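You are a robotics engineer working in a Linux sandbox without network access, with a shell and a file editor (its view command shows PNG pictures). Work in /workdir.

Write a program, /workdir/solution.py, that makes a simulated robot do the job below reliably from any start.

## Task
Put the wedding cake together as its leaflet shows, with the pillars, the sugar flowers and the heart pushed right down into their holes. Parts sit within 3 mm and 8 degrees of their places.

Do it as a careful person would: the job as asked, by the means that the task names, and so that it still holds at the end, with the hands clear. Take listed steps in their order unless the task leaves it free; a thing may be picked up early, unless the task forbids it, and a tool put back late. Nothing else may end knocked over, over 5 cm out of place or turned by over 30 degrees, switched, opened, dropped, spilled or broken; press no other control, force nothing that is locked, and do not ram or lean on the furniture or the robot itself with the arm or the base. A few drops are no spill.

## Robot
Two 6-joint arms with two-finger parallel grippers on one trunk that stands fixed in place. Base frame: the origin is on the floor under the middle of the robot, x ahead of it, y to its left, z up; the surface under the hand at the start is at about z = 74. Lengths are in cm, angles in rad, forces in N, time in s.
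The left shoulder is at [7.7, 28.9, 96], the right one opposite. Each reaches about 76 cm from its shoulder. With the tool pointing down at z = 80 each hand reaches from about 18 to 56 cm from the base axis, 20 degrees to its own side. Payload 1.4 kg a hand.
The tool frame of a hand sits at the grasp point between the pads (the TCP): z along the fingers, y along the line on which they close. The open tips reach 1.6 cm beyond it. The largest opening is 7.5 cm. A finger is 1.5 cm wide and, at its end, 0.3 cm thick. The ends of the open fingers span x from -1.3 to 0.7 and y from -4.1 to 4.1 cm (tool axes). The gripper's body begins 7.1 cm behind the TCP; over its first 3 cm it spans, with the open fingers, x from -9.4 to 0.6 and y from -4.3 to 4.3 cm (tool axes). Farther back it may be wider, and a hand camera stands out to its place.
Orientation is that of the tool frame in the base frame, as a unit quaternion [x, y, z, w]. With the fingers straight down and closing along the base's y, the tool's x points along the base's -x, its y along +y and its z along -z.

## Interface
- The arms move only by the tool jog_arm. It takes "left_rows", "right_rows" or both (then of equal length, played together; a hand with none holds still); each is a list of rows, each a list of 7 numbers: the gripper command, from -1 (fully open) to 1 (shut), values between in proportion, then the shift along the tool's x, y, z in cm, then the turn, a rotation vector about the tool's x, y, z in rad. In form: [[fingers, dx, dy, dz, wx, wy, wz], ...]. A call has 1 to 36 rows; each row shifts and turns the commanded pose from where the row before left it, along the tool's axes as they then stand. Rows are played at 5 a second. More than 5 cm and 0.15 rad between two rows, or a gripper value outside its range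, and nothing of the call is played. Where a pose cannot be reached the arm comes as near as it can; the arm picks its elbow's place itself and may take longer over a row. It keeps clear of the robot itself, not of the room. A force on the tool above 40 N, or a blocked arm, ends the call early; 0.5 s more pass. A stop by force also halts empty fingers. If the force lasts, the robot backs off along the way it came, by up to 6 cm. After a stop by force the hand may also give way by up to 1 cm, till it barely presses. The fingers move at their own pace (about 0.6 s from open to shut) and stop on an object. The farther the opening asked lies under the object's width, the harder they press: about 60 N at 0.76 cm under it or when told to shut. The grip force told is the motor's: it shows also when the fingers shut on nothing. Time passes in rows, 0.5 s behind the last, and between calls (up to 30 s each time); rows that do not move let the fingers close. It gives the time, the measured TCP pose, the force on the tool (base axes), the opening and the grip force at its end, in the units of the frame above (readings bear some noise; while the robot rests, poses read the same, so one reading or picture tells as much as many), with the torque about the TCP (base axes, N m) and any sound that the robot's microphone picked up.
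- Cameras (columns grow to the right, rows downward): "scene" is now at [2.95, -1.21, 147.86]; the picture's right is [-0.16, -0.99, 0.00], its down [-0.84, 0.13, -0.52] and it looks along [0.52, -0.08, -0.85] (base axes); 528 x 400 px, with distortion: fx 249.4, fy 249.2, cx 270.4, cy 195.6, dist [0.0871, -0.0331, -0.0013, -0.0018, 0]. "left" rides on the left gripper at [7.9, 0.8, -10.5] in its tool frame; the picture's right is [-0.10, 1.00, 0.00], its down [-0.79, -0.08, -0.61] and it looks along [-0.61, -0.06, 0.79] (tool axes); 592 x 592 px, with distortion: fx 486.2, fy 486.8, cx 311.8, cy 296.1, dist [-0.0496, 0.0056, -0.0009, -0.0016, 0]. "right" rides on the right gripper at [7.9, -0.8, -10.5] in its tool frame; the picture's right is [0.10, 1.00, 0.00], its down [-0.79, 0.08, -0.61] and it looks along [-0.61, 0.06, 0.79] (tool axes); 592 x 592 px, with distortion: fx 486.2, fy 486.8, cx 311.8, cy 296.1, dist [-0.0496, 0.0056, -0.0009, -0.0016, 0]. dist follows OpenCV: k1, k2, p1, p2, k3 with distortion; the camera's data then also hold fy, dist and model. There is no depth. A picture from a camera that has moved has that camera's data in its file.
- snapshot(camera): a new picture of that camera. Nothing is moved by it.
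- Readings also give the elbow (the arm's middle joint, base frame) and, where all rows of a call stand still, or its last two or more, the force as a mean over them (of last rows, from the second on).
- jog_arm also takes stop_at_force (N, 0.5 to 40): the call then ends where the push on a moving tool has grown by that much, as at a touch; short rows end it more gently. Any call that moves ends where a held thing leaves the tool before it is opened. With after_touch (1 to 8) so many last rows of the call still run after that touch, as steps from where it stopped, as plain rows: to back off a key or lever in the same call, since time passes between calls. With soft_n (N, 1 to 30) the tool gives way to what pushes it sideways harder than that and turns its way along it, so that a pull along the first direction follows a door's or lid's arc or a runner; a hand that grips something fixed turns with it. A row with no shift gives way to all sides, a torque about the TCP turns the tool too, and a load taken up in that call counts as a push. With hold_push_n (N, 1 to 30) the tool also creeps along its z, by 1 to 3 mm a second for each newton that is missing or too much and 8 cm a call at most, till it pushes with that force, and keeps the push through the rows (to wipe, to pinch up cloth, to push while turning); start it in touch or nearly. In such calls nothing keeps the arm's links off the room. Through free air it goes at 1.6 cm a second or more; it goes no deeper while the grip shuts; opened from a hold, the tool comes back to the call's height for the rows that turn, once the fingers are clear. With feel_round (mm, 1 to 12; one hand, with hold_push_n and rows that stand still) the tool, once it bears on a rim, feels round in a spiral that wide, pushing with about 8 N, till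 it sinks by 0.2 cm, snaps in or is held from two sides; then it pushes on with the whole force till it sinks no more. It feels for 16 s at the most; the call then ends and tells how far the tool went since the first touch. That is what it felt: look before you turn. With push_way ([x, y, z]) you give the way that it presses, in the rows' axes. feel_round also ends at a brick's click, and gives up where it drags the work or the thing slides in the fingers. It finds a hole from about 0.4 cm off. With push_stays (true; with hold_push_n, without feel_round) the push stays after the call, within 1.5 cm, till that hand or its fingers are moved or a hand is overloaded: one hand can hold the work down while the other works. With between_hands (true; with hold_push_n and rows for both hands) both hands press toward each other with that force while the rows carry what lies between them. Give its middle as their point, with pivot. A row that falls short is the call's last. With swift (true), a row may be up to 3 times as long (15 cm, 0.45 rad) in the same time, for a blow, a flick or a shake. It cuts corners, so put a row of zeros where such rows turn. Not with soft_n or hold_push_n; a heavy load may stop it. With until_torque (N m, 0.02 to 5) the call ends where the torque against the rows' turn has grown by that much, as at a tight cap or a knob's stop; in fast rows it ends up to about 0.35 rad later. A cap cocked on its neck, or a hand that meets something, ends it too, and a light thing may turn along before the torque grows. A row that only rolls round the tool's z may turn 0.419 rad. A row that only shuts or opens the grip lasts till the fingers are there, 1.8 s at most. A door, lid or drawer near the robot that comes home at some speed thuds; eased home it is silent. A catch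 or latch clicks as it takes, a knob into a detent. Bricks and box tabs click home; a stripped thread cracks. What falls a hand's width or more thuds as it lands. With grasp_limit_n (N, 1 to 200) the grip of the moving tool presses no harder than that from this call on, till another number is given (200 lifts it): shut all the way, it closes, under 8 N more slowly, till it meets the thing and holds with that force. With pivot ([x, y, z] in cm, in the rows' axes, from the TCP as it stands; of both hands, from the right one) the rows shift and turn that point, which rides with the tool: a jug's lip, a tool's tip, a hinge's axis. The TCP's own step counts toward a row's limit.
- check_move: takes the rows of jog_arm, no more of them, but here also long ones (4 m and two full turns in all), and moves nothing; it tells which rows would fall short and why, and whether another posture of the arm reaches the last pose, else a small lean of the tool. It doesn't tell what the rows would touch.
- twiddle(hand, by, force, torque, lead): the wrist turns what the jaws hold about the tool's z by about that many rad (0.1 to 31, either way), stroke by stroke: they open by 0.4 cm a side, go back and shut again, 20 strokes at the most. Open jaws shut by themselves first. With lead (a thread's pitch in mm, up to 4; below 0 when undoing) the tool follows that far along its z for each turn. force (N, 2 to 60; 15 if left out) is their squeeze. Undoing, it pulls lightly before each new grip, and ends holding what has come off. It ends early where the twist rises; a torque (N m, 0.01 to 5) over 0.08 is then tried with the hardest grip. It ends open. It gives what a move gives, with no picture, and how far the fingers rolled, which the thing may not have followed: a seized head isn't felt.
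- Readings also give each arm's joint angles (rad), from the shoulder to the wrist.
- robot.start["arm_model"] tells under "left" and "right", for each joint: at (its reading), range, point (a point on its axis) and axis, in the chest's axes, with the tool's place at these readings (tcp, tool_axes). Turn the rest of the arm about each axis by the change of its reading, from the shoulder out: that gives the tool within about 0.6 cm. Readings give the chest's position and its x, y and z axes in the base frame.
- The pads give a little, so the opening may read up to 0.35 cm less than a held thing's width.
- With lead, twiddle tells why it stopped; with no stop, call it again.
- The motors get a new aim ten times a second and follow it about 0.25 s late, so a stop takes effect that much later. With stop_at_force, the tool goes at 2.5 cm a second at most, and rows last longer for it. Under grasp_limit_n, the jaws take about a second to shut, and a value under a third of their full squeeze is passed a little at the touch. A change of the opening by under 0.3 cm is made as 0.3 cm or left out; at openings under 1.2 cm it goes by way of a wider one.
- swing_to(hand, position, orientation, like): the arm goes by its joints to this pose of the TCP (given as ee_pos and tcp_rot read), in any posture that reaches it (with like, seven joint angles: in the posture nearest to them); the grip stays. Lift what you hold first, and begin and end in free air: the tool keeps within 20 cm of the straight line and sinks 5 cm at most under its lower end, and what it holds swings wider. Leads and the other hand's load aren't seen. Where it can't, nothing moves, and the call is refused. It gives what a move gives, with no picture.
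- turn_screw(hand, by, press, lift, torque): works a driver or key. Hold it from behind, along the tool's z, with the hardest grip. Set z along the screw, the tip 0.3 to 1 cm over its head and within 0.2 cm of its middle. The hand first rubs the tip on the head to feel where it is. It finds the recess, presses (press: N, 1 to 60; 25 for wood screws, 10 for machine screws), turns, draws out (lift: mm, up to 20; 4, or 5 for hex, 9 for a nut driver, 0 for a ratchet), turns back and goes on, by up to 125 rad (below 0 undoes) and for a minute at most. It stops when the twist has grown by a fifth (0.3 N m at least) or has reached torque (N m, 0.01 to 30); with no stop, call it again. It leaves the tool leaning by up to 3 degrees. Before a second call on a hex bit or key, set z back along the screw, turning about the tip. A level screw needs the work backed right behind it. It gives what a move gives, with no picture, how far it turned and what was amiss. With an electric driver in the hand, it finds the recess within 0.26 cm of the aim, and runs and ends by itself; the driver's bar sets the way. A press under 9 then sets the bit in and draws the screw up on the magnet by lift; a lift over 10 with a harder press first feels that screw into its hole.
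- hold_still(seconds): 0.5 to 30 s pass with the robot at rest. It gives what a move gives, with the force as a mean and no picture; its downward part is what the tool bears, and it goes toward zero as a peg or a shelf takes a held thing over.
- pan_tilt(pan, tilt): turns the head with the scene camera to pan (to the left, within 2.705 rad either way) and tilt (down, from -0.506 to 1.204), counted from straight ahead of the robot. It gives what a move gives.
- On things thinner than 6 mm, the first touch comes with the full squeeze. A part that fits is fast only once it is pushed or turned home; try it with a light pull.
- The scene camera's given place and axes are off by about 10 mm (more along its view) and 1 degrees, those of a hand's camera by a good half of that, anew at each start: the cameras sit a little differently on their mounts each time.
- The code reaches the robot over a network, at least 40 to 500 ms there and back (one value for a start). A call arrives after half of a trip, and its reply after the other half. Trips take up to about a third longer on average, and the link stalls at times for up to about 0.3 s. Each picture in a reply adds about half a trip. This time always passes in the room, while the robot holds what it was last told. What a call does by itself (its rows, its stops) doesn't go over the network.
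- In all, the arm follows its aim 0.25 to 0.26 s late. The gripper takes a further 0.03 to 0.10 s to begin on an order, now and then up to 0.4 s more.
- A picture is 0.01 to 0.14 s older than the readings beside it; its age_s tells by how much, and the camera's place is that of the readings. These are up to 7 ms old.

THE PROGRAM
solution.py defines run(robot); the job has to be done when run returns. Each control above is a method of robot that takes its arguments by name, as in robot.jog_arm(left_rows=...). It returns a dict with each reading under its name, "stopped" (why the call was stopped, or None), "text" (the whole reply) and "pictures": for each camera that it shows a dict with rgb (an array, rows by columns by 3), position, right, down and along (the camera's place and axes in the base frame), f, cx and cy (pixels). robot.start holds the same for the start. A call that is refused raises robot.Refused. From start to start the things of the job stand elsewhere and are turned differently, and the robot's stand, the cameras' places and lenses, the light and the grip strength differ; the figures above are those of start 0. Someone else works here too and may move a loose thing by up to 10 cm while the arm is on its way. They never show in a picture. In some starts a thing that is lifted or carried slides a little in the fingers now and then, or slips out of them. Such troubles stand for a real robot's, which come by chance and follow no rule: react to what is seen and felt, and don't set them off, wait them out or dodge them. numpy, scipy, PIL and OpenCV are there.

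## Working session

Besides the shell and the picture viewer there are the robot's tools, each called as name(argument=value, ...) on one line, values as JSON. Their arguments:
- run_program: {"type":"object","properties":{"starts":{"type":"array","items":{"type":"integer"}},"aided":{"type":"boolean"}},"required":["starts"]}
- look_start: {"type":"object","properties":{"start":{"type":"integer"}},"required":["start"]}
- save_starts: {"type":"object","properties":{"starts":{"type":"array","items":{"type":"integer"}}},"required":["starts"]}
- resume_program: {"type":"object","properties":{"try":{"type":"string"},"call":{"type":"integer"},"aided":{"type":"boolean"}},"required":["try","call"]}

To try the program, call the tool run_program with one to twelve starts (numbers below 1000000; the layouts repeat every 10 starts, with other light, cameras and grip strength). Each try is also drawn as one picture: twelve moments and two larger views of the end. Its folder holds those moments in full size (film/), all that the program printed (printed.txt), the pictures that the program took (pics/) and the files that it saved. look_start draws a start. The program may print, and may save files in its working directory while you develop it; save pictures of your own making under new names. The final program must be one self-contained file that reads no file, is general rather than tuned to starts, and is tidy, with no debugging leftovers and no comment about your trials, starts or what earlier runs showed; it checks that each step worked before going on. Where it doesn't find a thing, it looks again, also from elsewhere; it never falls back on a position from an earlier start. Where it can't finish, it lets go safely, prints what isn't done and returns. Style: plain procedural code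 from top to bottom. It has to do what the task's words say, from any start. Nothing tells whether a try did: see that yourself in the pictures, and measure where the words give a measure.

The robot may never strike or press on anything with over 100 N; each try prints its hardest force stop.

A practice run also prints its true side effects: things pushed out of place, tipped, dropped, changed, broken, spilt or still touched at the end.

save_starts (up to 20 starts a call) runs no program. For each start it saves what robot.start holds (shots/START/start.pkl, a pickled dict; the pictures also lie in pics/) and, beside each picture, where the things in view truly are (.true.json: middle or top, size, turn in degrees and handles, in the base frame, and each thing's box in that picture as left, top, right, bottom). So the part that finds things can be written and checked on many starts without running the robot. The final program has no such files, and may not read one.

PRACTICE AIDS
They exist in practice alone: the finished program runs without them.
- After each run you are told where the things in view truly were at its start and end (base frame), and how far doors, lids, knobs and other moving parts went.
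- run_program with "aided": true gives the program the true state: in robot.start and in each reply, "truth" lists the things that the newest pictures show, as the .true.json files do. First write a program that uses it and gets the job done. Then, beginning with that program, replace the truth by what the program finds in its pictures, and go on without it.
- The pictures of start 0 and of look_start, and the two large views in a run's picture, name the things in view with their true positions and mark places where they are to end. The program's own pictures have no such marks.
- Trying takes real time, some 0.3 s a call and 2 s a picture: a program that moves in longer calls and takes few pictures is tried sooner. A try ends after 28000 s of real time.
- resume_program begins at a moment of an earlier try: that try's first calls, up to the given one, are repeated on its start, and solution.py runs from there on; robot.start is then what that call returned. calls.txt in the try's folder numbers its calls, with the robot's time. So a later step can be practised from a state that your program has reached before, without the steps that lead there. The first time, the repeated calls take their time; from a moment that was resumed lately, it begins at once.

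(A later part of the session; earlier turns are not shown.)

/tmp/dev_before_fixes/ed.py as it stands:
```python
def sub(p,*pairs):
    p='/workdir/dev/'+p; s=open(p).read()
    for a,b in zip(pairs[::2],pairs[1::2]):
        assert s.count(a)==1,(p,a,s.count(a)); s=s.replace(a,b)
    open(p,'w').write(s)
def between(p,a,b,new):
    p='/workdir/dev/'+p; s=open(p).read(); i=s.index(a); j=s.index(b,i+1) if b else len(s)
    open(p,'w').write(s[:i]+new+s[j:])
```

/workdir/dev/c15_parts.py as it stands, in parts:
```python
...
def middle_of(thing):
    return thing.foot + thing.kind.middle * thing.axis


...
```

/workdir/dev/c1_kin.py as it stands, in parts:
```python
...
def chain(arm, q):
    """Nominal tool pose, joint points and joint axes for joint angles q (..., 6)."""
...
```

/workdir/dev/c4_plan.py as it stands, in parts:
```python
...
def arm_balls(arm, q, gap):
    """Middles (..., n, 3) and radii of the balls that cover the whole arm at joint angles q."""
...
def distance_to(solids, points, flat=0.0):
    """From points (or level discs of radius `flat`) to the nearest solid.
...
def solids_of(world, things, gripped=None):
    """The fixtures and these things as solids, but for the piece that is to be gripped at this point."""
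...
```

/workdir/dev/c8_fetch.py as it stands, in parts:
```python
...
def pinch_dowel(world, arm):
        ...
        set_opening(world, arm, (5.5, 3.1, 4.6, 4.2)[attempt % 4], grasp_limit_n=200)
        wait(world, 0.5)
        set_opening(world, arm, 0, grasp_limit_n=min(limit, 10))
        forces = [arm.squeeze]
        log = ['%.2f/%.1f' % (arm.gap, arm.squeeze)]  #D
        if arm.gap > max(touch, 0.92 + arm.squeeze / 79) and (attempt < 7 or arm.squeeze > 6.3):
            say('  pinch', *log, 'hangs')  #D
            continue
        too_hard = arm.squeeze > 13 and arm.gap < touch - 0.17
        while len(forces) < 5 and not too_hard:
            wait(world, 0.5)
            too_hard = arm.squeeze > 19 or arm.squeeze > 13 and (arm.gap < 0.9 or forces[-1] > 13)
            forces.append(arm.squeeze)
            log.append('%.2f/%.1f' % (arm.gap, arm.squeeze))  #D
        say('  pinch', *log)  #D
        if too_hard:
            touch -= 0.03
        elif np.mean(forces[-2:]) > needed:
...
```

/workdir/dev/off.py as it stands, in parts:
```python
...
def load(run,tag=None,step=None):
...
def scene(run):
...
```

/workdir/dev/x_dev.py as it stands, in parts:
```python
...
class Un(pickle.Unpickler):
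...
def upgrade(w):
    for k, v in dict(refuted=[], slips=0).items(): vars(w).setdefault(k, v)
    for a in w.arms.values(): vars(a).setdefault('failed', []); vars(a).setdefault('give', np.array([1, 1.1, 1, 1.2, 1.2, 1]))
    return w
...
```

```bash
cd /workdir; W=150 dev/st 072_start97 13 'nudge|glide|swag|turn|sight|watch|aim|holes|SITS' 90; grep -n "def set_opening" -A22 dev/c2_move.py
```

```text
=== CHECKPOINT 13 call 876 t 1632.80 cpu 95.54
FETCH middle tier [50.79 -10.28 87.70] left:[-11.60 -11.50 -11.30 -10.00 2.00 1.80 1.70 1.50] right:[-9.90 .60 2.10 2.10 2.00 1.80 1.70 1.50]
  inspect left (middle tier [63.23 11.66 73.96] [.00 .00 1.00] 0.00 0.78) was [62.77 11.75 77.99] 
  yaw 8.23
  plan 8.05 0 left t 1653.00
  last look [-.39 .25 .13] 0.50 0.63
  last look [-.02 -.12 -.04] 0.55 0.62
  at grip [-.01 -.07 -.06] [-1.10 .80 .00]
  pinch 1.16/8.3 hangs
  pinch 1.07/5.1 hangs
  pinch 1.01/4.2 1.01/4.6 1.01/4.9 1.01/4.8 1.01/4.9
  pinch 1.07/4.1 hangs
  pinch 1.07/4.6 hangs
  pinch 0.99/6.5 0.99/6.2 0.99/6.1 0.99/6.0 0.99/5.9
  lifted gap 0.99 6.20 lean 0.87 pinch [.08 -.00 1.00] 
!! jog_arm 1717.10 stopped in row 8 (left hand): the held thing left the tool; the commanded pose is now the  ['heard: thud', 'stopped in row 8 (left 
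  over False t 1718.00
  PUT FAILED True 0.00
  follow cake [.24 -.32 .02] 0.64 3
  FIND AGAIN middle tier [58.34 5.21 99.13] 1
  candidates ()
FETCH middle tier [50.79 -10.28 87.70] left:[-11.60 -11.50 -11.30 -10.00 2.00 1.80 1.70 1.50] right:[-9.90 .60 2.10 2.10 2.00 1.80 1.70 1.50]
  inspect left (middle tier [58.84 16.42 73.99] [.00 .00 1.00] 0.00 0.81) was [58.60 16.17 78.00] 
  yaw 12.29
  plan 9.13 0 right t 1760.80
  last look [.00 .00 .00] 0.35 0.57
  last look [.00 .00 .00] 0.31 0.51
  at grip [.03 .04 -.02] [-1.20 -1.90 -.30]
  pinch 1.07/4.0 hangs
  pinch 0.90/29.4 0.78/24.5
  pinch 0.90/5.3 0.90/4.0 0.90/5.2 0.90/4.5 0.90/5.0
  pinch 0.90/18.2 0.84/7.0 0.87/6.3 0.87/6.8 0.87/7.4
  lifted gap 0.87 6.70 lean 1.05 pinch [.26 .00 .99] 
  over (2.18 29.96) t 1818.10
   sink 0.00 0.54 -0.41 [.70 -.10 -3.20]
   sink 0.40 0.47 -0.00 [-1.90 -.20 -2.40]
   sink 0.80 0.49 0.46 [-3.30 -1.20 -3.90]
   sunk [.93 .28 -.16] [.01 -.02 -.01] [-3.30 -1.20 -3.90] 0.87 
   check 0.18 [.95 .16 .00] [.02 -.01 -.00]
  TRY 0 [1.23 -.39 .24] out 0.87 t 1854.60
   sink 0.00 0.44 -0.36 [.20 .30 -3.80]
   sink 0.40 0.38 -0.28 [-2.60 -.40 -4.10]
   sink 0.80 0.36 0.01 [-2.00 -.60 -2.40]
   sunk [.29 .08 -.29] [-.02 -.01 .00] [-2.00 -.60 -2.40] 0.87 
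   check 0.25 [.31 -.00 .00] [-.01 .01 .00]
  TRY 1 [.58 -.56 .16] out 0.87 t 1909.10
   sink 0.00 0.53 -0.40 [-1.50 -1.20 -4.80]
   sink 0.40 -0.19 0.37 [-.40 -.20 -5.40]
   sunk [-.03 .14 -.84] [.02 .00 -.00] [-.40 -.20 -5.40] 0.87 
   check 0.83 [.14 .05 .00] [.02 .00 -.00]
   preload [-.07 -.45 -.93] [.03 -.01 -.01] [-3.40 .80 -1.80] 0.87 
   caged [-.22 -.17 -.85] [.03 -.01 -.01] [-.70 1.00 .30] 1.45 
   (level [-.07 -.03 1.00]) [-1.06 1.59 -1.08] [.03 .01 -.00] [1.60 1.20 -.50] 1.48 
  TRY 2 [.97 -.49 -.89] IN 1.48 t 1941.30
  TAKE BACK
  last look [.29 -.30 -.05] 0.16 0.50
  last look [.00 .00 .00] 0.22 0.49
  at grip [.06 -.01 .13] [.40 .30 -.30]
  pinch 0.96/10.3 0.90/7.1 0.87/6.1 0.87/5.8 0.87/5.6
  lifted gap 0.87 5.70 lean 0.98 pinch [-.05 -.00 1.03] 
  over (2.19 22.55) t 2021.70
   sink 0.00 -0.06 0.06 [-.50 -.30 -4.80]
   sunk [-.16 -.01 -.71] [.03 -.00 -.01] [-.50 -.30 -4.80] 0.87 
   check 0.70 [-.03 .03 .00] [.03 -.00 -.00]
   preload [-.30 -.47 -.89] [.04 -.01 -.01] [-.20 .80 -1.00] 0.87 
   caged [-.35 -.31 -.76] [.04 -.02 -.01] [.00 .70 -.20] 1.48 
   (level [-.15 -.06 .99]) [-1.27 1.63 -.84] [.03 -.00 -.00] [-1.60 -.90 .10] 1.45 
  TRY 3 [1.53 .04 -.58] IN 1.45 t 2066.40
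  back off right 0.16 [1.01 1.91 2.82 3.67 4.42 5.19]
  TAKE BACK
  last look [.26 -.38 .16] 0.22 0.57
  last look [.00 .00 .00] 0.33 0.54
  at grip [-.05 .00 -.04] [-.90 -.50 -.30]
  pinch 0.96/9.7 0.90/6.0 0.90/5.4 0.90/5.0 0.90/4.9
  pinch 0.87/23.0
  pinch 0.99/7.1 0.90/33.3
  pinch 0.90/8.2 0.87/7.0 0.87/6.4 0.87/6.5 0.87/6.7
  lifted gap 0.87 6.80 lean 0.83 pinch [-.09 -.00 1.06] 
  over (2.18 20.32) t 2177.30
   sink 0.00 0.08 -0.02 [-1.00 -.70 -4.20]
   sunk [-.11 -.01 -.57] [-.01 -.01 -.00] [-1.00 -.70 -4.20] 0.87 
   check 0.57 [.03 .04 .00] [-.02 -.01 -.00]
   preload [-.17 -.36 -.76] [-.00 -.01 -.00] [-3.00 .10 -2.70] 0.87 
   caged [-.31 .05 -.65] [-.00 -.02 -.00] [-1.20 1.20 .30] 1.45 
   (level [-.00 .00 1.00]) [-1.00 1.74 -.56] [-.01 -.01 -.00] [1.20 .50 .60] 1.45 
  TRY 4 [-.00 -.62 -.39] IN 1.45 t 2225.40
  TAKE BACK
  last look [.17 -.44 -.55] 0.14 0.53
  last look [.08 -.02 -.06] 0.28 0.50
  at grip [.05 .10 .14] [-2.00 -.40 -.70]
166:def set_opening(world, arm, gap, **options):
167-    arm.grip = float(np.clip(1 - gap / 3.75, -1, 1))
168-    take_readings(world, world.robot.jog_arm(**{arm.name + "_rows": [[arm.grip, 0, 0, 0, 0, 0, 0]]}, **options))
169-
170-
171-def wait(world, seconds):
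172-    take_readings(world, world.robot.hold_still(seconds=seconds))
173-
174-
175-def look(world, arm=None):
176-    """A new picture from this arm's camera, or from the head's, with the camera's corrected pose."""
177-    name = arm.name if arm else "scene"
178-    shot = world.robot.snapshot(camera=name)["pictures"][name]
179-    view = Record(arm=arm, rgb=np.asarray(shot["rgb"]), colours=None, dist=np.array(shot.get("dist", np.zeros(5)), float),
180-                  matrix=np.array([[shot["f"], 0, shot["cx"]], [0, shot.get("fy", shot["f"]), shot["cy"]], [0, 0, 1]]),
181-                  pos=np.array(shot["position"], float), rot=np.column_stack([shot["right"], shot["down"], shot["along"]]))
182-    if arm:
183-        rot = view.rot @ arm.mount_rot.T
184-        view.q = nominal_joints(arm, view.pos - rot @ arm.mount_pos, rot, np.inf)
185-        view.heading, view.gap = arm.heading, arm.gap
186-        place_view(view)
187-    return view
188-
```

```bash
cd /workdir; python3 - <<'E'
exec(open('/workdir/dev/ed.py').read())
sub('c8_fetch.py','''        too_hard = arm.squeeze > 13 and arm.gap < touch - 0.17
''','''        if arm.gap < 0.3:
            return
        too_hard = arm.squeeze > 21 or arm.squeeze > 13 and arm.gap < touch - 0.17
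''')
E
grep -n "#D" dev/c*_*.py | grep -E "look\(|robot\.|wait\(|random" | cut -c1-220; cat mk fin dev/e35.py dev/z_end.py
```

```text
dev/c2_move.py:53:    except world.robot.Refused as e:  #D
dev/c2_move.py:80:        except world.robot.Refused as e:  #D
dev/c85_seat.py:253:    T = lambda s: (keep(look(world, other_arm(world, arm)), 'tier'), say('  ', s, held(arm).foot - landing, held(arm).axis - slanted, arm.force, arm.gap, dev_truth(world, make_thing(MIDDLE_TIER, seat.
dev/c85_seat.py:290:    keep(look(world, other_arm(world, arm)), 'tier'); say('  sunk', held(arm).foot - seat.point, arm.force, dev_truth(world, make_thing(TOP_TIER, seat.point)))  #D
dev/c8_fetch.py:146:    keep(look(world, arm), 'lifted'); say('  lifted gap', arm.gap, arm.squeeze, 'lean', np.arctan2(-frame[0, 2], -frame[2, 2]), 'pinch', pinch, dev_truth(world, held(arm)))  #D
dev/c8_fetch.py:233:            say('   at', arm.pos - pos, arm.force); keep(look(world, arm), 'rake')  #D
#!/bin/bash
cd /workdir; cat dev/c1_kin.py dev/c15_parts.py $(python3 -c "import glob;print(*sorted(glob.glob('dev/c[2-9]*_*.py'),key=lambda f:f.replace('_','!')))") dev/x_dev.py "$@" dev/z_end.py > /workdir/solution.py; python3 -m py_compile solution.py; rm -f v/a.png
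#!/usr/bin/env python3
import glob, re, py_compile
files = ['dev/c1_kin.py', 'dev/c15_parts.py'] + sorted(glob.glob('/workdir/dev/c[2-9]*_*.py'), key=lambda f: f.replace('_', '!'))
text = ''.join(open(f if f.startswith('/') else '/workdir/' + f).read() for f in files)
text = ''.join(l for l in text.splitlines(True) if not l.rstrip().endswith('#D'))
open('/workdir/solution.py', 'w').write(text)
py_compile.compile('/workdir/solution.py', doraise=True)
print(len(text.splitlines()), 'lines;', re.findall(r'\b(?:say|keep|DEV|dev_\w+)\b[(.]', text))
def run(robot):
    steps(fresh(robot), range(19))
_run = run
def run(robot):
    import traceback
    try: _run(robot)
    except Exception: say('CRASH', traceback.format_exc()[-900:]); print('CRASH')
```

```bash
cd /workdir; W=130 dev/st 072_start98 0 'nudge|glide|watch' 75
```

```text
=== CHECKPOINT 0 call 126 t 213.80 cpu 16.78
FETCH large rose [45.58 .27 82.20] left:[1.70 2.10 2.20 2.00 1.90 1.80 1.60 .60] right:[1.30 2.10 2.20 2.00 1.90 1.80 1.60 .60]
  inspect left (large rose [28.26 4.17 75.98] [.85 .53 .02] 0.56 0.72) was [31.50 6.31 76.02] 
  plan 0.96 0 left t 239.40
  last look [.11 -.02 .06] 0.76 1.00
  last look [.07 .11 .02] 0.76 1.00
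  at grip [.08 .01 .06] [-1.00 -1.30 -.30]
  lifted gap 3.72 40.00 lean 1.40 pinch [-.12 .00 1.05] 
  over (1.05 -19.48) t 267.10
    sight l None 0.20 moved [.05 .12 .00] tip [.24 .03 1.50] axis [-.01 -.05 1.00]
    sight r [-.21 .53 .82] 0.27 moved [.17 .20 .59] tip [.38 .15 2.09] axis [.01 -.06 1.00]
    sight r None 0.19 moved [.18 -.35 -.72] tip [.39 .16 2.07] axis [.03 -.05 1.00]
    sight r None 0.17 moved [.02 -.56 -.59] tip [.39 .08 2.10] axis [-.00 -.00 1.00]
   aim 0 miss [.15 .32 .70] twist [-.00 .00 .00] doubt 0.17 
    sight hidden
    sight r [-.47 .40 -.32] 0.09 moved [-.26 .04 -.38] tip [.17 -.18 1.02] axis [.01 -.01 1.00]
    sight r None 0.11 moved [.11 -.12 -.22] tip [.17 -.16 1.02] axis [.01 -.01 1.00]
    sight r None 0.10 moved [.09 .02 -.15] tip [.17 -.15 1.01] axis [.01 -.01 1.00]
   aim 1 miss [-.02 .04 .00] twist [-.01 -.01 -.00] doubt 0.20 
   sink 0.00 0.58 -0.06 [.20 -1.40 1.00]
   sink 0.40 0.34 0.99 [-.10 1.00 .70]
  probe [.59 -.54 .34] [.10 .40 -.30] 
  TRY 0 [.59 -.54 .34] out 3.72 t 308.60
    sight hidden
    sight r None 0.21 moved [.02 -.38 -.64] tip [.39 -.48 1.33] axis [.06 -.03 1.00]
    sight r None 0.24 moved [.02 -.04 -.10] tip [.44 -.49 1.30] axis [.04 -.04 1.00]
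    sight r None 0.22 moved [.00 .01 .01] tip [.45 -.49 1.31] axis [.05 -.06 1.00]
   aim 0 miss [.21 -.25 .00] twist [-.06 -.05 .00] doubt 0.24 
    sight hidden
    sight r [-.42 -.13 -.86] 0.11 moved [-.24 .01 -.41] tip [-.02 -.04 .66] axis [.02 -.03 1.00]
    sight r [.50 .45 .72] 0.06 moved [.45 .15 .22] tip [-.00 .00 .67] axis [.02 -.03 1.00]
    sight r None 0.09 moved [-.13 .07 .07] tip [.02 .02 .66] axis [.02 -.03 1.00]
   aim 1 miss [-.14 .18 -.14] twist [-.03 -.02 .00] doubt 0.26 
    sight hidden
    sight r None 0.11 moved [.06 .18 .11] tip [.20 -.26 1.32] axis [.00 -.01 1.00]
    sight r [-.20 .47 .78] 0.10 moved [-.10 .27 .54] tip [.20 -.26 1.31] axis [.00 -.01 1.00]
    sight r None 0.23 moved [.07 .09 .17] tip [.20 -.25 1.31] axis [.00 -.01 1.00]
   aim 2 miss [-.05 -.01 .00] twist [-.01 -.00 .00] doubt 0.26 
   sink 0.00 -0.23 0.37 [-.30 .30 -.10]
  probe [.34 -.26 -.34] [.80 -.60 1.40] 
  TRY 1 [.34 -.26 -.34] out 3.71 t 357.30
    sight hidden
    sight r None 0.29 moved [.04 .09 .23] tip [.50 -.42 1.95] axis [-.00 -.00 1.00]
    sight r [.36 .42 .75] 0.26 moved [.49 .39 .87] tip [.99 .10 2.71] axis [-.02 -.01 1.00]
    sight hidden
    sight r None 0.09 moved [.01 -.26 -.14] tip [.99 .10 2.71] axis [-.02 -.01 1.00]
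   aim 0 miss [.75 .46 1.31] twist [-.01 .02 -.00] doubt 0.64 
    sight hidden
    sight r None 0.09 moved [.32 .84 .37] tip [.20 -.32 1.21] axis [.02 -.04 1.00]
    sight r [-.28 .10 -.17] 0.16 moved [.82 -.17 .83] tip [.99 -.52 2.06] axis [-.09 .04 .99]
    sight hidden
    sight r None 0.13 moved [-1.09 -.72 -.18] tip [.11 -1.38 2.08] axis [.12 .13 .98]
   aim 1 miss [-.14 -1.00 .68] twist [.13 -.12 -.00] doubt 0.59 
    sight hidden
    sight r None 0.11 moved [-.15 .12 .32] tip [.24 -.27 1.70] axis [.06 .03 1.00]
    sight r [.12 -.38 -.29] 0.11 moved [.43 -.89 -.19] tip [.61 -1.16 1.57] axis [.04 .07 1.00]
    sight hidden
    sight r [.18 .39 .80] 0.20 moved [-.36 .06 .05] tip [.25 -1.11 1.63] axis [-.04 .08 1.00]
   aim 2 miss [-.01 -.72 .23] twist [.08 .04 .00] doubt 0.56 
    sight hidden
    sight r [.18 .39 .80] 0.21 moved [.12 .10 .24] tip [.33 -.31 1.69] axis [-.08 .01 1.00]
   aim 3 miss [.07 .08 .29] twist [.01 .08 .00] doubt 0.58 
    sight hidden
    sight r [.18 .39 .80] 0.20 moved [-.15 .03 .03] tip [.19 -.51 1.66] axis [.01 .00 1.00]
   aim 4 miss [-.07 -.12 .26] twist [.00 -.01 .00] doubt 0.60 
    sight hidden
    sight r [.18 .39 .80] 0.20 moved [-.11 -.01 -.04] tip [.31 -.39 1.57] axis [-.00 .01 1.00]
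   aim 5 miss [.05 .00 .17] twist [.01 .00 .00] doubt 0.61 
    sight hidden
    sight r [.18 .39 .80] 0.19 moved [-.13 .01 .00] tip [.25 -.42 1.55] axis [.03 .00 1.00]
   aim 6 miss [-.02 -.03 .15] twist [.00 -.03 .00] doubt 0.61 
    sight hidden
    sight r [.18 .39 .80] 0.18 moved [-.17 .03 .05] tip [.20 -.39 1.52] axis [.07 -.00 1.00]
   aim 7 miss [-.06 .00 .12] twist [-.00 -.07 .00] doubt 0.62 
  TRY 2 [.20 -.39 1.52] out 3.71 t 431.70
```

```bash
cd /workdir; W=150 dev/st 072_start98 0 'nudge|glide|watch|sight|aim|sink' 75; grep -h "follow cake" runs/06[5-9]*/log.txt runs/07*/log.txt | sort | uniq | head -40; sed -n 40,100p dev/c2_move.py
```

```text
=== CHECKPOINT 0 call 126 t 213.80 cpu 16.78
FETCH large rose [45.58 .27 82.20] left:[1.70 2.10 2.20 2.00 1.90 1.80 1.60 .60] right:[1.30 2.10 2.20 2.00 1.90 1.80 1.60 .60]
  inspect left (large rose [28.26 4.17 75.98] [.85 .53 .02] 0.56 0.72) was [31.50 6.31 76.02] 
  plan 0.96 0 left t 239.40
  last look [.11 -.02 .06] 0.76 1.00
  last look [.07 .11 .02] 0.76 1.00
  at grip [.08 .01 .06] [-1.00 -1.30 -.30]
  lifted gap 3.72 40.00 lean 1.40 pinch [-.12 .00 1.05] 
  over (1.05 -19.48) t 267.10
  probe [.59 -.54 .34] [.10 .40 -.30] 
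  TRY 0 [.59 -.54 .34] out 3.72 t 308.60
  probe [.34 -.26 -.34] [.80 -.60 1.40] 
  TRY 1 [.34 -.26 -.34] out 3.71 t 357.30
  TRY 2 [.20 -.39 1.52] out 3.71 t 431.70
  probe [.83 -.34 1.00] [-1.50 -.30 3.60] 
  TRY 3 [.83 -.34 1.00] out 3.69 t 499.80
  probe [.63 -.35 .12] [-.10 -.40 .90] 
  TRY 4 [.63 -.35 .12] out 3.69 t 541.30
  TRY 5 [-.91 .92 1.49] out 3.69 t 558.60
  TRY 6 [.14 -.04 1.05] out 3.69 t 626.10
  PUT FAILED True 3.69
  lay down (large rose [27.98 20.45 74.61] [.83 .42 .36] 0.47 0.00) score 4.49 tilt 64.76 n 43 [.15 .05 1.03]
  follow cake [6.56 2.40 .02] 0.40 10
  FIND AGAIN large rose [45.44 .65 85.21] 0
FETCH large rose [52.14 2.67 82.20] left:[-9.30 2.00 2.20 2.00 1.90 1.80 1.60 .70] right:[-9.30 -9.10 2.20 2.00 1.90 1.80 1.60 .60]
  inspect left (large rose [30.63 21.85 79.43] [-.00 .00 -1.00] 2.46 0.55) was [31.18 22.07 76.00] 
  plan 4.38 1 left1 t 674.30
  last look [-.32 -.02 .07] 0.54 1.00
!! jog_arm 682.40 stopped in row 5 (left hand): the arm was blocked; the commanded pose is now the measured  ['the left forearm leant on something, up
  last look [.07 -.01 -.01] 0.54 1.00
!! jog_arm 685.00 stopped in row 4 (left hand): the arm was blocked; the commanded pose is now the measured  ['the left forearm leant on something, up
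!! jog_arm 687.10 stopped in row 3 (left hand): the arm was blocked (forearm on something outside); the comm ['the left forearm leant on something, up
!! swing_to 688.00 None ['the left forearm leant on something, up to 4 N']
!! jog_arm 689.20 stopped in row 3 (left hand): the arm was blocked (forearm on something outside); the comm ['the left forearm leant on something, up
!! swing_to 690.10 None ['the left forearm leant on something, up to 8 N']
  at grip [1.82 -1.06 3.86] [.20 -.30 1.60]
  not reached
  back off left -9.00 [2.25 3.17 3.73 3.56 3.64 3.94]
  inspect left (large rose [30.56 21.76 79.39] [-.00 .00 -1.00] 2.60 0.56) was [30.38 21.82 75.64] 
  plan 4.10 1 left1 t 711.50
  last look [.34 .26 .00] 0.57 1.00
  last look [-.11 .28 -.05] 0.46 1.00
  at grip [-.17 .00 -.09] [-1.20 -.30 1.20]
  lifted gap 3.87 35.00 lean 2.44 pinch [-.07 -.00 .95] 
  lay down (large rose [35.93 10.78 74.61] [-.47 -.81 .36] -2.09 0.00) score 3.34 tilt 90.00 n 53 [-.01 .13 -.20]
  inspect left (large rose [35.82 10.90 75.87] [-.50 -.87 .04] -2.09 0.71) was [34.14 7.67 76.00] 
  plan 3.95 0 left t 770.00
  last look [-.12 -.15 -.03] 0.84 1.00
  last look [-.00 -.00 -.00] 0.84 1.00
  at grip [-.07 -.05 .02] [-1.50 2.50 .50]
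  lifted gap 3.87 34.50 lean 0.87 pinch [-.11 .00 1.07] 
  over (2.19 -28.33) t 790.60
  probe [-.02 .02 -1.09] [-.50 -.30 1.00] 
  push [-.03 -.03 1.16] [-5.20 3.10 6.90] 3.87 
  push [.02 .02 1.07] [-7.00 4.10 10.30] 3.87 
  push [.06 -.06 .90] [-13.40 7.90 15.50] 3.87 
  TRY 0 [.06 -.06 -1.50] IN 3.87 t 816.60
  quality 0.63 1.00
  SITS [.02 -.06 -.08] 
RESULT 0 large rose True
  follow cake [-.08 .00 -.02] 0.37 4
  follow cake [-.64 -3.20 .00] 0.23 3
  follow cake [-2.72 1.20 -.40] 0.24 3
  follow cake [.00 -.32 .00] 0.34 4
  follow cake [.00 .00 .00] 0.15 10
  follow cake [.00 .00 .00] 0.53 9
  follow cake [.00 .08 .00] 0.51 9
  follow cake [.08 -.08 .00] 0.21 10
  follow cake [.08 -.16 .00] 0.19 10
  follow cake [.08 .00 -.02] 0.68 3
  follow cake [.08 .00 .00] 0.45 7
  follow cake [.08 .08 .00] 0.16 10
  follow cake [.08 .08 .00] 0.55 10
  follow cake [.24 -.32 .02] 0.64 3
  follow cake [1.76 3.92 .00] 0.21 3
  follow cake [2.88 3.92 .50] 0.29 3
  follow cake [6.56 2.40 .02] 0.40 10
  follow cake [8.24 -.16 .00] 0.17 3
        count = int(8 * effort(arm, np.linspace(start, aim, 9)).max() / longest) + 1
        out.extend(np.linspace(start, aim, count + 1)[1:])
        start = aim
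    return np.reshape(out, (-1, 6))


def take_over(world, arm):
    """Make the arm's present pose its commanded one, which is unknown at first and after a stop, and drifts over time."""
    arm.aim = arm.q
    pos, rot = chain(arm, arm.q)[:2]
    try:
        take_readings(world, world.robot.swing_to(hand=arm.name, position=pos.tolist(),
                                                  orientation=Rotation.from_matrix(rot).as_quat().tolist()))
    except world.robot.Refused as e:  #D
        say('!! swing refused', str(e)[:150])  #D
    except world.robot.Refused:
        pass


def sagging(arm, q):
    """How far the load's weight is expected to pull each joint away from its command."""
    pos, _, points, axes = chain(arm, np.array(q))
    return weight_torque(points, axes, pos, arm.weight) / STIFFNESS


def learn_give(arm, goal):
    """Take in how far the loaded arm hangs from the joint angles that it was to reach."""
    sag = sagging(arm, goal)
    arm.give = np.clip(arm.give + 0.5 * (arm.q - goal) * sag / (sag ** 2 + 0.02 ** 2), 0.9, 2)


def play(world, arm, aims, **options):
    """Command the joint angles, one in each row. Tells whether all of them were played."""
    aims = aims - arm.droop - arm.give * sagging(arm, aims)
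    aims = spaced(arm, arm.aim, np.clip(aims, JOINT_LOW + 0.005, JOINT_HIGH - 0.005))
    for first in range(0, len(aims), 36):
        part = aims[first:first + 36]
        try:
            take_readings(world, world.robot.jog_arm(**{arm.name + "_rows": rows_through(arm, part, arm.grip)}, **options))
            stopped = world.reply["stopped"] or "out of reach" in world.reply["text"]
        except world.robot.Refused as e:  #D
            say('!! jog refused', str(e)[:150]); stopped = True  #D
        except world.robot.Refused:
            stopped = True
        if stopped:
            take_over(world, arm)
            return False
        arm.aim = part[-1]
    return True


def strain(arm, q):
    """Each joint's friction at joint angles q, as a share of its usual one: the shoulder's grows with its load."""
    return np.where(np.arange(6) == 1, (np.abs(gravity_torque(arm, q)) + 2) / 10, 1)


def glide(world, arm, aims, speed=0.85, touching=False):
    """Ease through the joint angles, leading each joint by its friction, which is learned in free air."""
    way = np.vstack([arm.q, spaced(arm, arm.q, aims, 0.25)])
    gone = np.concatenate([[0], np.cumsum(effort(arm, way) + 1e-6)])
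    count = np.ceil(gone[-1] / speed + 2.2)
```

```bash
cd /workdir; grep -c "leant" runs/06[5-9]*/log.txt runs/07*/log.txt | grep -v ":0"; grep -n "leant" runs/072_start98/log.txt | cut -c1-330 | head -3; ls runs/072_start98; grep -n -E " 68[0-9]\.| 67[4-9]\." runs/072_start98/calls.txt | cut -c1-200; cat dev/c4_plan.py | sed -n 1,110p
```

```text
runs/072_start98/log.txt:6
220:!! jog_arm 682.40 stopped in row 5 (left hand): the arm was blocked; the commanded pose is now the measured  ['the left forearm leant on something, up to 16 N', 'stopped in row 5 (left hand): the arm was blocked; the commanded pose is now the measured one']
222:!! jog_arm 685.00 stopped in row 4 (left hand): the arm was blocked; the commanded pose is now the measured  ['the left forearm leant on something, up to 34 N', 'stopped in row 4 (left hand): the arm was blocked; the commanded pose is now the measured one']
223:!! jog_arm 687.10 stopped in row 3 (left hand): the arm was blocked (forearm on something outside); the comm ['the left forearm leant on something, up to 16 N', 'stopped in row 3 (left hand): the arm was blocked (forearm on something outside); the commanded pose is now the measu
calls.txt
film
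film.png
glides.pkl
log.pkl
log.txt
pics
printed.txt
solution.py
w0.pkl
w1.pkl
w10.pkl
w11.pkl
w12.pkl
w13.pkl
w14.pkl
w15.pkl
w16.pkl
w17.pkl
w18.pkl
w19.pkl
w2.pkl
w3.pkl
w4.pkl
w5.pkl
w6.pkl
w7.pkl
w8.pkl
w9.pkl
333:333 674.3 s jog_arm
334:334 674.6 s snapshot
335:335 680.4 s jog_arm
336:336 680.6 s snapshot
337:337 682.4 s jog_arm
338:338 683.2 s swing_to
339:339 683.5 s snapshot
340:340 685.0 s jog_arm
341:341 685.9 s swing_to
342:342 687.1 s jog_arm
343:343 688.0 s swing_to
344:344 689.2 s jog_arm


# ---------------------------------------------------------------- keeping clear

# A finger as rows of balls: z, radius and the x of each ball.
FINGER = ((1.3, 0.3, (-0.85, -0.3, 0.3)), (0.5, 0.35, (-1.3, -0.5, 0.3)), (-0.5, 0.45, (-1.9, -0.85, 0.25)),
          (-1.8, 0.6, (-2.8, -1.35, 0.15)), (-3.3, 0.8, (-3.95, -1.95, 0.0)), (-5.0, 0.95, (-5.8, -2.9, 0.0)),
          (-5.7, 1.0, (-7.3,)), (-6.3, 1.1, (-8.6, -4.4, -2.0, 0.0)))
PALM = [(x, y, -8.7, 1.9) for x in (-7.8, -5.3, -2.8, -0.3) for y in (-4.3, -1.5, 1.5, 4.3)]
MOTOR = [(-4.4, 0, -12, 3.4), (-4.4, 0, -15.5, 3.6), (-4.4, 0, -19, 3.6)]
BRACKET = [(x, 0, -12, 1.3) for x in (0.5, 3.0, 5.5)]
BODY = [(-6, 0, 0, 20, 46, 2.5, 91.5), (6, 30, 0, 0, 0, 6.5, 102), (6, -30, 0, 0, 0, 6.5, 102)]


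def hand_balls(arm, gap):
    """Balls (x, y, z, radius) that cover a hand, in its tool frame."""
    fingers = [(x, side * (gap / 2 + r), z, r) for z, r, xs in FINGER for x in xs for side in (-1, 1)]
    return np.array(fingers + PALM + MOTOR + BRACKET + [(8.6, 0.8 * arm.side, -11.4, 2.2)])


def arm_balls(arm, q, gap):
    """Middles (..., n, 3) and radii of the balls that cover the whole arm at joint angles q."""
    pos, rot = true_pose(arm, q)
    hand = hand_balls(arm, gap)
    joints = chain(arm, q + arm.zero)[2]
    links = [joints[..., i, :] * (1 - s) + joints[..., i + 1, :] * s
             for i, shares in ((3, (0.5, 1.0)), (2, (0.2, 0.4, 0.6, 0.8, 1.0)), (1, (0.3, 0.55, 0.8, 1.0)))
             for s in shares]
    middles = np.concatenate([pos[..., None, :] + hand[:, :3] @ np.swapaxes(rot, -1, -2), np.stack(links, -2)], -2)
    return middles, np.concatenate([hand[:, 3], np.full(len(links), 4.8)])


def distance_to(solids, points, flat=0.0):
    """From points (or level discs of radius `flat`) to the nearest solid.

    A solid stands on the table: x, y, yaw, half length, half width, rounding and top.
    """
    nearest = points[..., 2] - TABLE_Z
    for x, y, yaw, length, width, rounding, top in solids:
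        dx, dy, c, s = points[..., 0] - x, points[..., 1] - y, np.cos(yaw), np.sin(yaw)
        along, across = np.abs(c * dx + s * dy) - length, np.abs(c * dy - s * dx) - width
        beside = np.hypot(np.maximum(along, 0), np.maximum(across, 0)) - rounding - flat \
            + np.minimum(np.maximum(along, across), 0)
        above = points[..., 2] - top
        nearest = np.minimum(nearest, np.where((beside > 0) & (above > 0), np.hypot(beside, above), np.maximum(beside, above)))
    return nearest


def between_arms(first, second):
    """The gap between sets of balls: the first (..., n, 3), the second (m, 3)."""
    (a, a_radii), (b, b_radii) = first, second
    squares = (a * a).sum(-1)[..., None] + (b * b).sum(-1) - 2 * a @ b.T
    return (np.sqrt(np.maximum(squares, 0)) - a_radii[:, None] - b_radii).min((-1, -2))


def solids_of(world, things, gripped=None):
    """The fixtures and these things as solids, but for the piece that is to be gripped at this point."""
    solids = BODY + [solid for fixture in world.fixtures.values() for solid in fixture]
    for thing in things:
        upright, lying = abs(thing.axis[2]), norm(thing.axis[:2])
        for low, high, radius in thing.kind.shape:
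            middle, half = thing.foot + thing.axis * (low + high) / 2, (high - low) / 2
            if gripped is None or norm(gripped - middle) > half or norm(np.cross(gripped - middle, thing.axis)) > 0.41:
                solids.append((*middle[:2], np.arctan2(thing.axis[1], thing.axis[0]), half * lying, radius * (1 - upright),
                               radius * upright, middle[2] + half * upright + radius * lying))
    return solids


def clearance(world, arm, q, gap=None, gripped=None):
    """The room around the arm and its load at joint angles q (..., 6); -9 out of reach.

    With a `gap` the room is that for working with the fingers so far apart: the load and the other arm
    don't count, and the room round the hand's body counts less.
    """
    room = np.full(q.shape[:-1], -9.0)
    good = (joint_room(q) > 0.04) & (np.nan_to_num(q[..., 2]) > 0.2)
    if good.any():
        other = other_arm(world, arm)
        solids = solids_of(world, world.things + ([held(other)] if other.load else []), gripped)
        middles, radii = arm_balls(arm, q[good], gap or max(arm.gap, 3.75 * (1 - arm.grip)))
        free = distance_to(solids, middles[:, :-4]) - radii[:-4]
        free = np.where(gap and radii[:-4] > 1.2, np.minimum(free - 0.3, 0.4 * free), free).min(-1)
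        if arm.load and not gap:
            pos, rot = true_pose(arm, q[good])
            for low, high, radius in arm.load.kind.shape:
                ball = min(radius, (high - low) / 2)
                heights = np.linspace(low + ball, high - ball, int((high - low) / 1.6) + 1)[:, None]
                points = pos[:, None] + (arm.load.foot + heights * arm.load.frame[:, 2]) @ np.swapaxes(rot, -1, -2)
                free = np.minimum(free, distance_to(solids, points, radius - ball).min(-1) - ball)
        if not gap:
            free = np.minimum(free, between_arms((middles, radii), arm_balls(other, other.q, other.gap)) - 3.0)
        room[good] = free
    return room


def other_arm(world, arm):
    return world.arms[HANDS[arm.name == "left"]]


def find_route(world, arm, goal, margin=3.0):
    """Joint angles that lead to the goal with room to spare, a heavy load upright; None if there are none."""
    ends = np.array([arm.q, goal])
    (pos, rot), end_room = chain(arm, ends)[:2], clearance(world, arm, ends)
    stops = ends[:, None] + np.zeros((2, 400, 6))
    spread = np.linspace(0, 1, 400)[:, None]
    for end in (0, 1):
        shift = world.random.uniform([-22, -14, 0], [6, 14, 22], (400, 3)) * spread ** 0.7
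        shift += (pos[1 - end] - pos[end]) * world.random.uniform(0, 0.4, (400, 1)) * spread
        tip = turn(1, world.random.uniform(-0.9, 0.2, 400) * spread[:, 0] * (arm.weight == 0))
        stops[end] = nominal_joints(arm, pos[end] + shift, rot[end] @ tip)
```

```bash
cd /workdir; dev/o <<'E'
r='072_start98'
w=Record(**Un(open('runs/'+r+'/w1.pkl','rb')).load()[0]); upgrade(w)
V=load(r,'last',0)
for v in V:
    a=w.arms[v.hand]
    m,rad=arm_balls(a,v.q,6)
    print(v.hand,v.q,'tool',v.tool_pos,v.tool_rot[:,2]); print(chain(a,v.q)[2].round(1).tolist())
    print((distance_to(solids_of(w,w.things),m)-rad)[-11:])
print(w.fixtures['rack'],w.fixtures['block'],w.table.reshape(-1,2).round().tolist())
print([(t.kind.name,middle_of(t).round(1)) for t in w.things if t.foot[1]>8])
E
ls runs/072_start98/film
```

```text
left [-0.45  0.37  1.98  0.57  0.35 -1.03] tool [30.97  8.4  80.88] [ 0.04 -0.36 -0.93]
[[6.0, 30.0, 96.0], [7.8, 29.1, 96.0], [16.3, 25.1, 120.7], [32.6, 17.3, 103.1], [34.1, 16.6, 95.8], [34.1, 16.6, 95.8]]
[13.88 13.33 12.61 12.08 13.02 15.06 15.11 -3.41  2.78  9.25 14.49]
left [-0.47  0.44  1.97  0.5   0.35 -1.07] tool [31.29  7.35 78.99] [ 0.04 -0.37 -0.93]
[[6.0, 30.0, 96.0], [7.8, 29.1, 96.0], [17.8, 24.0, 119.9], [32.8, 16.3, 101.1], [34.3, 15.5, 93.9], [34.3, 15.5, 93.9]]
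[13.35 11.93 12.61 12.29 13.41 14.1  14.2  -3.65  2.52  9.05 14.31]
left [-0.54  1.05  1.07  1.68 -0.17  0.22] tool [32.98 19.28 80.15] [-0.43  0.48 -0.77]
[[6.0, 30.0, 96.0], [7.7, 29.0, 96.0], [27.4, 17.3, 109.1], [45.9, 6.3, 96.0], [42.1, 8.6, 90.1], [42.1, 8.6, 90.1]]
[ 5.9   3.27 16.12 17.32 14.99 11.46  7.   -2.41  3.42  9.76 14.96]
left [-0.53  1.01  1.15  1.61 -0.17  0.23] tool [32.45 19.74 79.8 ] [-0.41  0.48 -0.78]
[[6.0, 30.0, 96.0], [7.7, 29.0, 96.0], [27.0, 17.7, 110.0], [45.1, 7.0, 96.0], [41.3, 9.2, 90.1], [41.3, 9.2, 90.1]]
[ 5.99  3.5  16.32 17.17 15.64 11.91  7.56 -2.57  3.21  9.59 14.8 ]
left [ 0.41  0.38  2.39  0.44  0.71 -1.49] tool [29.3  24.89 79.65] [ 0.2  -0.6  -0.77]
[[6.0, 30.0, 96.0], [7.8, 30.8, 96.0], [16.8, 34.7, 120.5], [25.1, 38.4, 97.0], [24.6, 38.2, 89.6], [24.6, 38.2, 89.6]]
[ 3.83  3.37 10.76  8.02  6.93  7.57  5.49 -3.45  2.72  9.2  14.45]
left [ 0.35  0.48  2.39  0.28  0.72 -1.57] tool [30.45 23.91 77.85] [ 0.21 -0.6  -0.77]
[[6.0, 30.0, 96.0], [7.9, 30.7, 96.0], [19.3, 34.8, 119.4], [25.7, 37.1, 95.2], [25.7, 37.1, 87.8], [25.7, 37.1, 87.8]]
[ 4.49  4.41 10.71  8.22  7.43  6.9   5.24 -3.78  2.42  8.97 14.24]
left [-1.09  0.93  1.21  1.37 -0.5   0.88] tool [32.23  4.92 80.37] [ 0.3   0.53 -0.8 ]
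[[6.0, 30.0, 96.0], [6.9, 28.2, 96.0], [16.7, 9.5, 111.8], [26.5, -9.4, 98.2], [25.2, -7.0, 91.3], [25.2, -7.0, 91.3]]
[ 5.17  4.01 12.81 10.53  8.71  7.56  7.25 -2.93  2.84  9.3  14.54]
left [-1.06  0.95  1.27  1.28 -0.51  0.9 ] tool [32.88  5.94 78.42] [ 0.3   0.53 -0.79]
[[6.0, 30.0, 96.0], [7.0, 28.3, 96.0], [17.4, 9.5, 111.4], [27.1, -8.2, 96.3], [25.9, -5.9, 89.3], [25.9, -5.9, 89.3]]
[ 5.4   4.68 12.19  9.76  7.89  6.88  6.94 -2.84  2.93  9.37 14.6 ]
[(np.float64(53.37582718816479), np.float64(40.274229630457334), np.float64(-0.29999999999999893), 9.0, 3.0, 0, 77.4)] [(np.float64(38.97582718816484), np.float64(-27.32577036954242), np.float64(1.3322676295501878e-15), 8.5, 10.5, 0, 77.2)] [[70.0, 59.0], [67.0, 60.0], [34.0, 60.0], [25.0, 59.0], [25.0, 52.0], [25.0, -23.0], [25.0, -49.0], [25.0, -59.0], [26.0, -59.0], [53.0, -59.0], [58.0, -59.0], [70.0, -7.0]]
[('top tier', array([36.1, 38.2, 76.6])), ('middle tier', array([60.2, 21.4, 77.9])), ('collar', array([38. , 27.5, 74.8])), ('pillar', array([48.2, 41.8, 82.5])), ('collar', array([29.1, 14. , 74.8])), ('collar', array([28. , 30.1, 74.8])), ('pillar', array([54.2, 40.2, 82.5])), ('pillar', array([59.4, 38.4, 82.5]))]
00_0s.png
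01_58s.png
02_110s.png
03_228s.png
04_375s.png
05_583s.png
06_807s.png
07_995s.png
08_1227s.png
09_1682s.png
10_2070s.png
11_2540s.png
```

View /workdir/runs/072_start98/film.png

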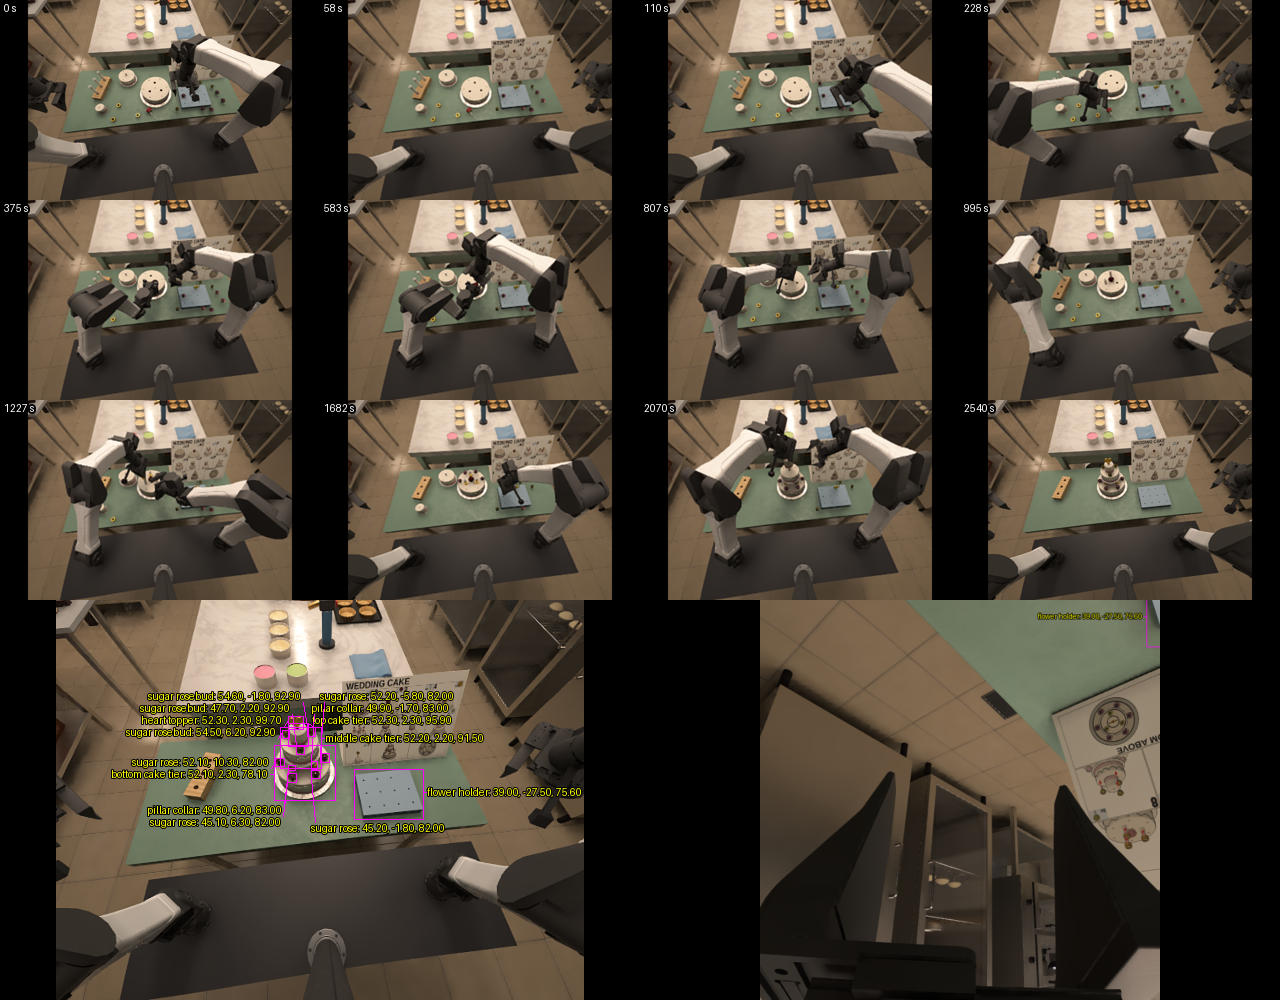

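```bash
cd /workdir; cat > solution.py <<'E'
def run(robot):
    s = robot.start
    print({k: v for k, v in s.items() if 'joint' in k or 'ee_pos' in k or 'elbow' in k})
    robot.pan_tilt(pan=0.3, tilt=1.0)
    robot.snapshot(camera='scene')
    robot.snapshot(camera='left')
    robot.snapshot(camera='right')
E
```

```text
(no output)
```

resume_program(try="072_start98", call=340)

```text
start 98: the program ran to its end; ended at 688 s after 4 calls; force stops 0; side effects: none; picture: runs/073_start98/film.png
truly, at the start (base frame, cm): bottom cake tier middle [45.5, 0.0, 78.1], turned -90.0 degrees; middle cake tier middle [60.3, 20.8, 78.7], turned 1.0 degrees; top cake tier middle [36.4, 37.5, 76.6], turned -75.0 degrees; cake pillar middle [48.1, 41.0, 80.7], turned -106.0 degrees; pillar collar middle [29.3, 13.7, 74.8], turned -113.0 degrees; cake pillar middle [53.8, 39.4, 80.7], turned -106.0 degrees; pillar collar middle [38.2, 27.0, 74.8], turned 25.0 degrees; cake pillar middle [59.6, 37.7, 80.7], turned -106.0 degrees; pillar collar middle [28.3, 29.6, 74.8], turned -126.0 degrees; sugar rose middle [39.1, -19.7, 77.0], turned 34.0 degrees; sugar rose middle [50.6, -19.4, 76.2], turned 98.0 degrees; sugar rose middle [26.8, -36.4, 76.2], turned 91.0 degrees; sugar rose middle [32.6, -46.6, 76.2], turned -152.0 degrees; sugar rose middle [39.4, -44.8, 76.2], turned 169.0 degrees; sugar rose middle [28.3, -31.0, 76.2], turned -180.0 degrees; sugar rosebud middle [49.8, -35.4, 76.0], turned -69.0 degrees
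truly, at the end (base frame, cm): bottom cake tier middle [52.1, 2.3, 78.1], turned -89.0 degrees; middle cake tier middle [60.3, 20.8, 78.7], turned 1.0 degrees; top cake tier middle [36.4, 37.5, 76.6], turned -75.0 degrees; cake pillar middle [48.1, 41.0, 80.7], turned -106.0 degrees; pillar collar middle [29.3, 13.7, 74.8], turned -113.0 degrees; cake pillar middle [53.8, 39.4, 80.7], turned -106.0 degrees; pillar collar middle [38.2, 27.0, 74.8], turned 25.0 degrees; cake pillar middle [59.6, 37.7, 80.7], turned -106.0 degrees; pillar collar middle [28.3, 29.6, 74.8], turned -126.0 degrees; sugar rose middle [39.1, -19.7, 77.0], turned 34.0 degrees; sugar rose middle [50.6, -19.4, 76.2], turned 98.0 degrees; sugar rose middle [26.8, -36.4, 76.2], turned 91.0 degrees; sugar rose middle [32.6, -46.6, 76.2], turned -152.0 degrees; sugar rose middle [39.4, -44.8, 76.2], turned 169.0 degrees; sugar rose middle [28.3, -31.0, 76.2], turned -180.0 degrees; sugar rosebud middle [49.8, -35.4, 76.0], turned -69.0 degrees
{'left_ee_pos': [31.75, 19.41, 79.31], 'left_joint angles': [0.531, 1.002, 0.0, 1.417, 1.354, 1.745, -0.236], 'left_elbow': [26.91, 17.71, 110.18], 'right_ee_pos': [24.46, -46.98, 104.41], 'right_joint angles': [-0.745, -0.298, 0.0, 1.841, 1.147, 1.569, 0.0], 'right_elbow': [1.82, -26.1, 121.21], "left joints allow a turn about the tool's z of": [1.745, -2.269]}
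```

```bash
cd /workdir; ls runs/073_start98/pics runs/073_start98/film; python3 - <<'E'
import cv2,glob,numpy as np
f=sorted(glob.glob('/workdir/runs/073_start98/pics/*scene.png'))[-1]
a=cv2.imread(f); a=cv2.resize(a,None,fx=2,fy=2,interpolation=cv2.INTER_CUBIC); cv2.imwrite('/workdir/v/a.png',a)
E
grep -n "JOINT_LOW\|JOINT_HIGH" dev/c1_kin.py; grep -n "def joint_room" -A12 dev/c1_kin.py; grep -n "def ease_of" -A8 dev/c*_*.py
```

```text
runs/073_start98/film:
00_0s.png
01_29s.png
02_58s.png
03_96s.png
04_122s.png
05_159s.png
06_202s.png
07_267s.png
08_336s.png
09_472s.png
10_583s.png
11_688s.png

runs/073_start98/pics:
389_scene.json
389_scene.png
390_left.json
390_left.png
391_right.json
391_right.png
20:JOINT_LOW = np.array([-2.4, -1.535, 0.0, -1.296, -1.536, -2.059])
21:JOINT_HIGH = np.array([2.4, 2.059, 2.814, 1.776, 1.536, 2.059])
106:    return np.nan_to_num(np.minimum(q - JOINT_LOW, JOINT_HIGH - q).min(-1), nan=-9.0)
104:def joint_room(q):
105-    """How far the nearest joint is from its limit; negative out of reach."""
106-    return np.nan_to_num(np.minimum(q - JOINT_LOW, JOINT_HIGH - q).min(-1), nan=-9.0)
107-
108-
109-def weight_torque(points, axes, middle, weight):
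110-    """The torque (N m) on each joint from a weight that hangs at `middle`."""
111-    lever = middle[..., None, :] - points
112-    return 0.01 * weight * (lever[..., 0] * axes[..., 1] - lever[..., 1] * axes[..., 0])
113-
114-
115-def gravity_torque(arm, q):
116-    pos, rot, points, axes = chain(arm, q)
dev/c5_grasp.py:15:def ease_of(q):
dev/c5_grasp.py-16-    """A preference for postures away from the joints' limits and from the stretched arm."""
dev/c5_grasp.py-17-    return np.minimum(joint_room(q), 0.3) + np.minimum(np.nan_to_num(q[..., 2]), 0.7) \
dev/c5_grasp.py-18-        - 0.1 * np.nan_to_num(np.abs(q[..., 4:])).sum(-1)
dev/c5_grasp.py-19-
dev/c5_grasp.py-20-
dev/c5_grasp.py-21-def rate(world, arm, pos, rot, steps, gripped=None, least=-0.1):
dev/c5_grasp.py-22-    """How good many tool poses are over steps of (rise, way back along the fingers, opening); -9 if they won't do."""
dev/c5_grasp.py-23-    room = np.full(len(pos), 9.0)
```

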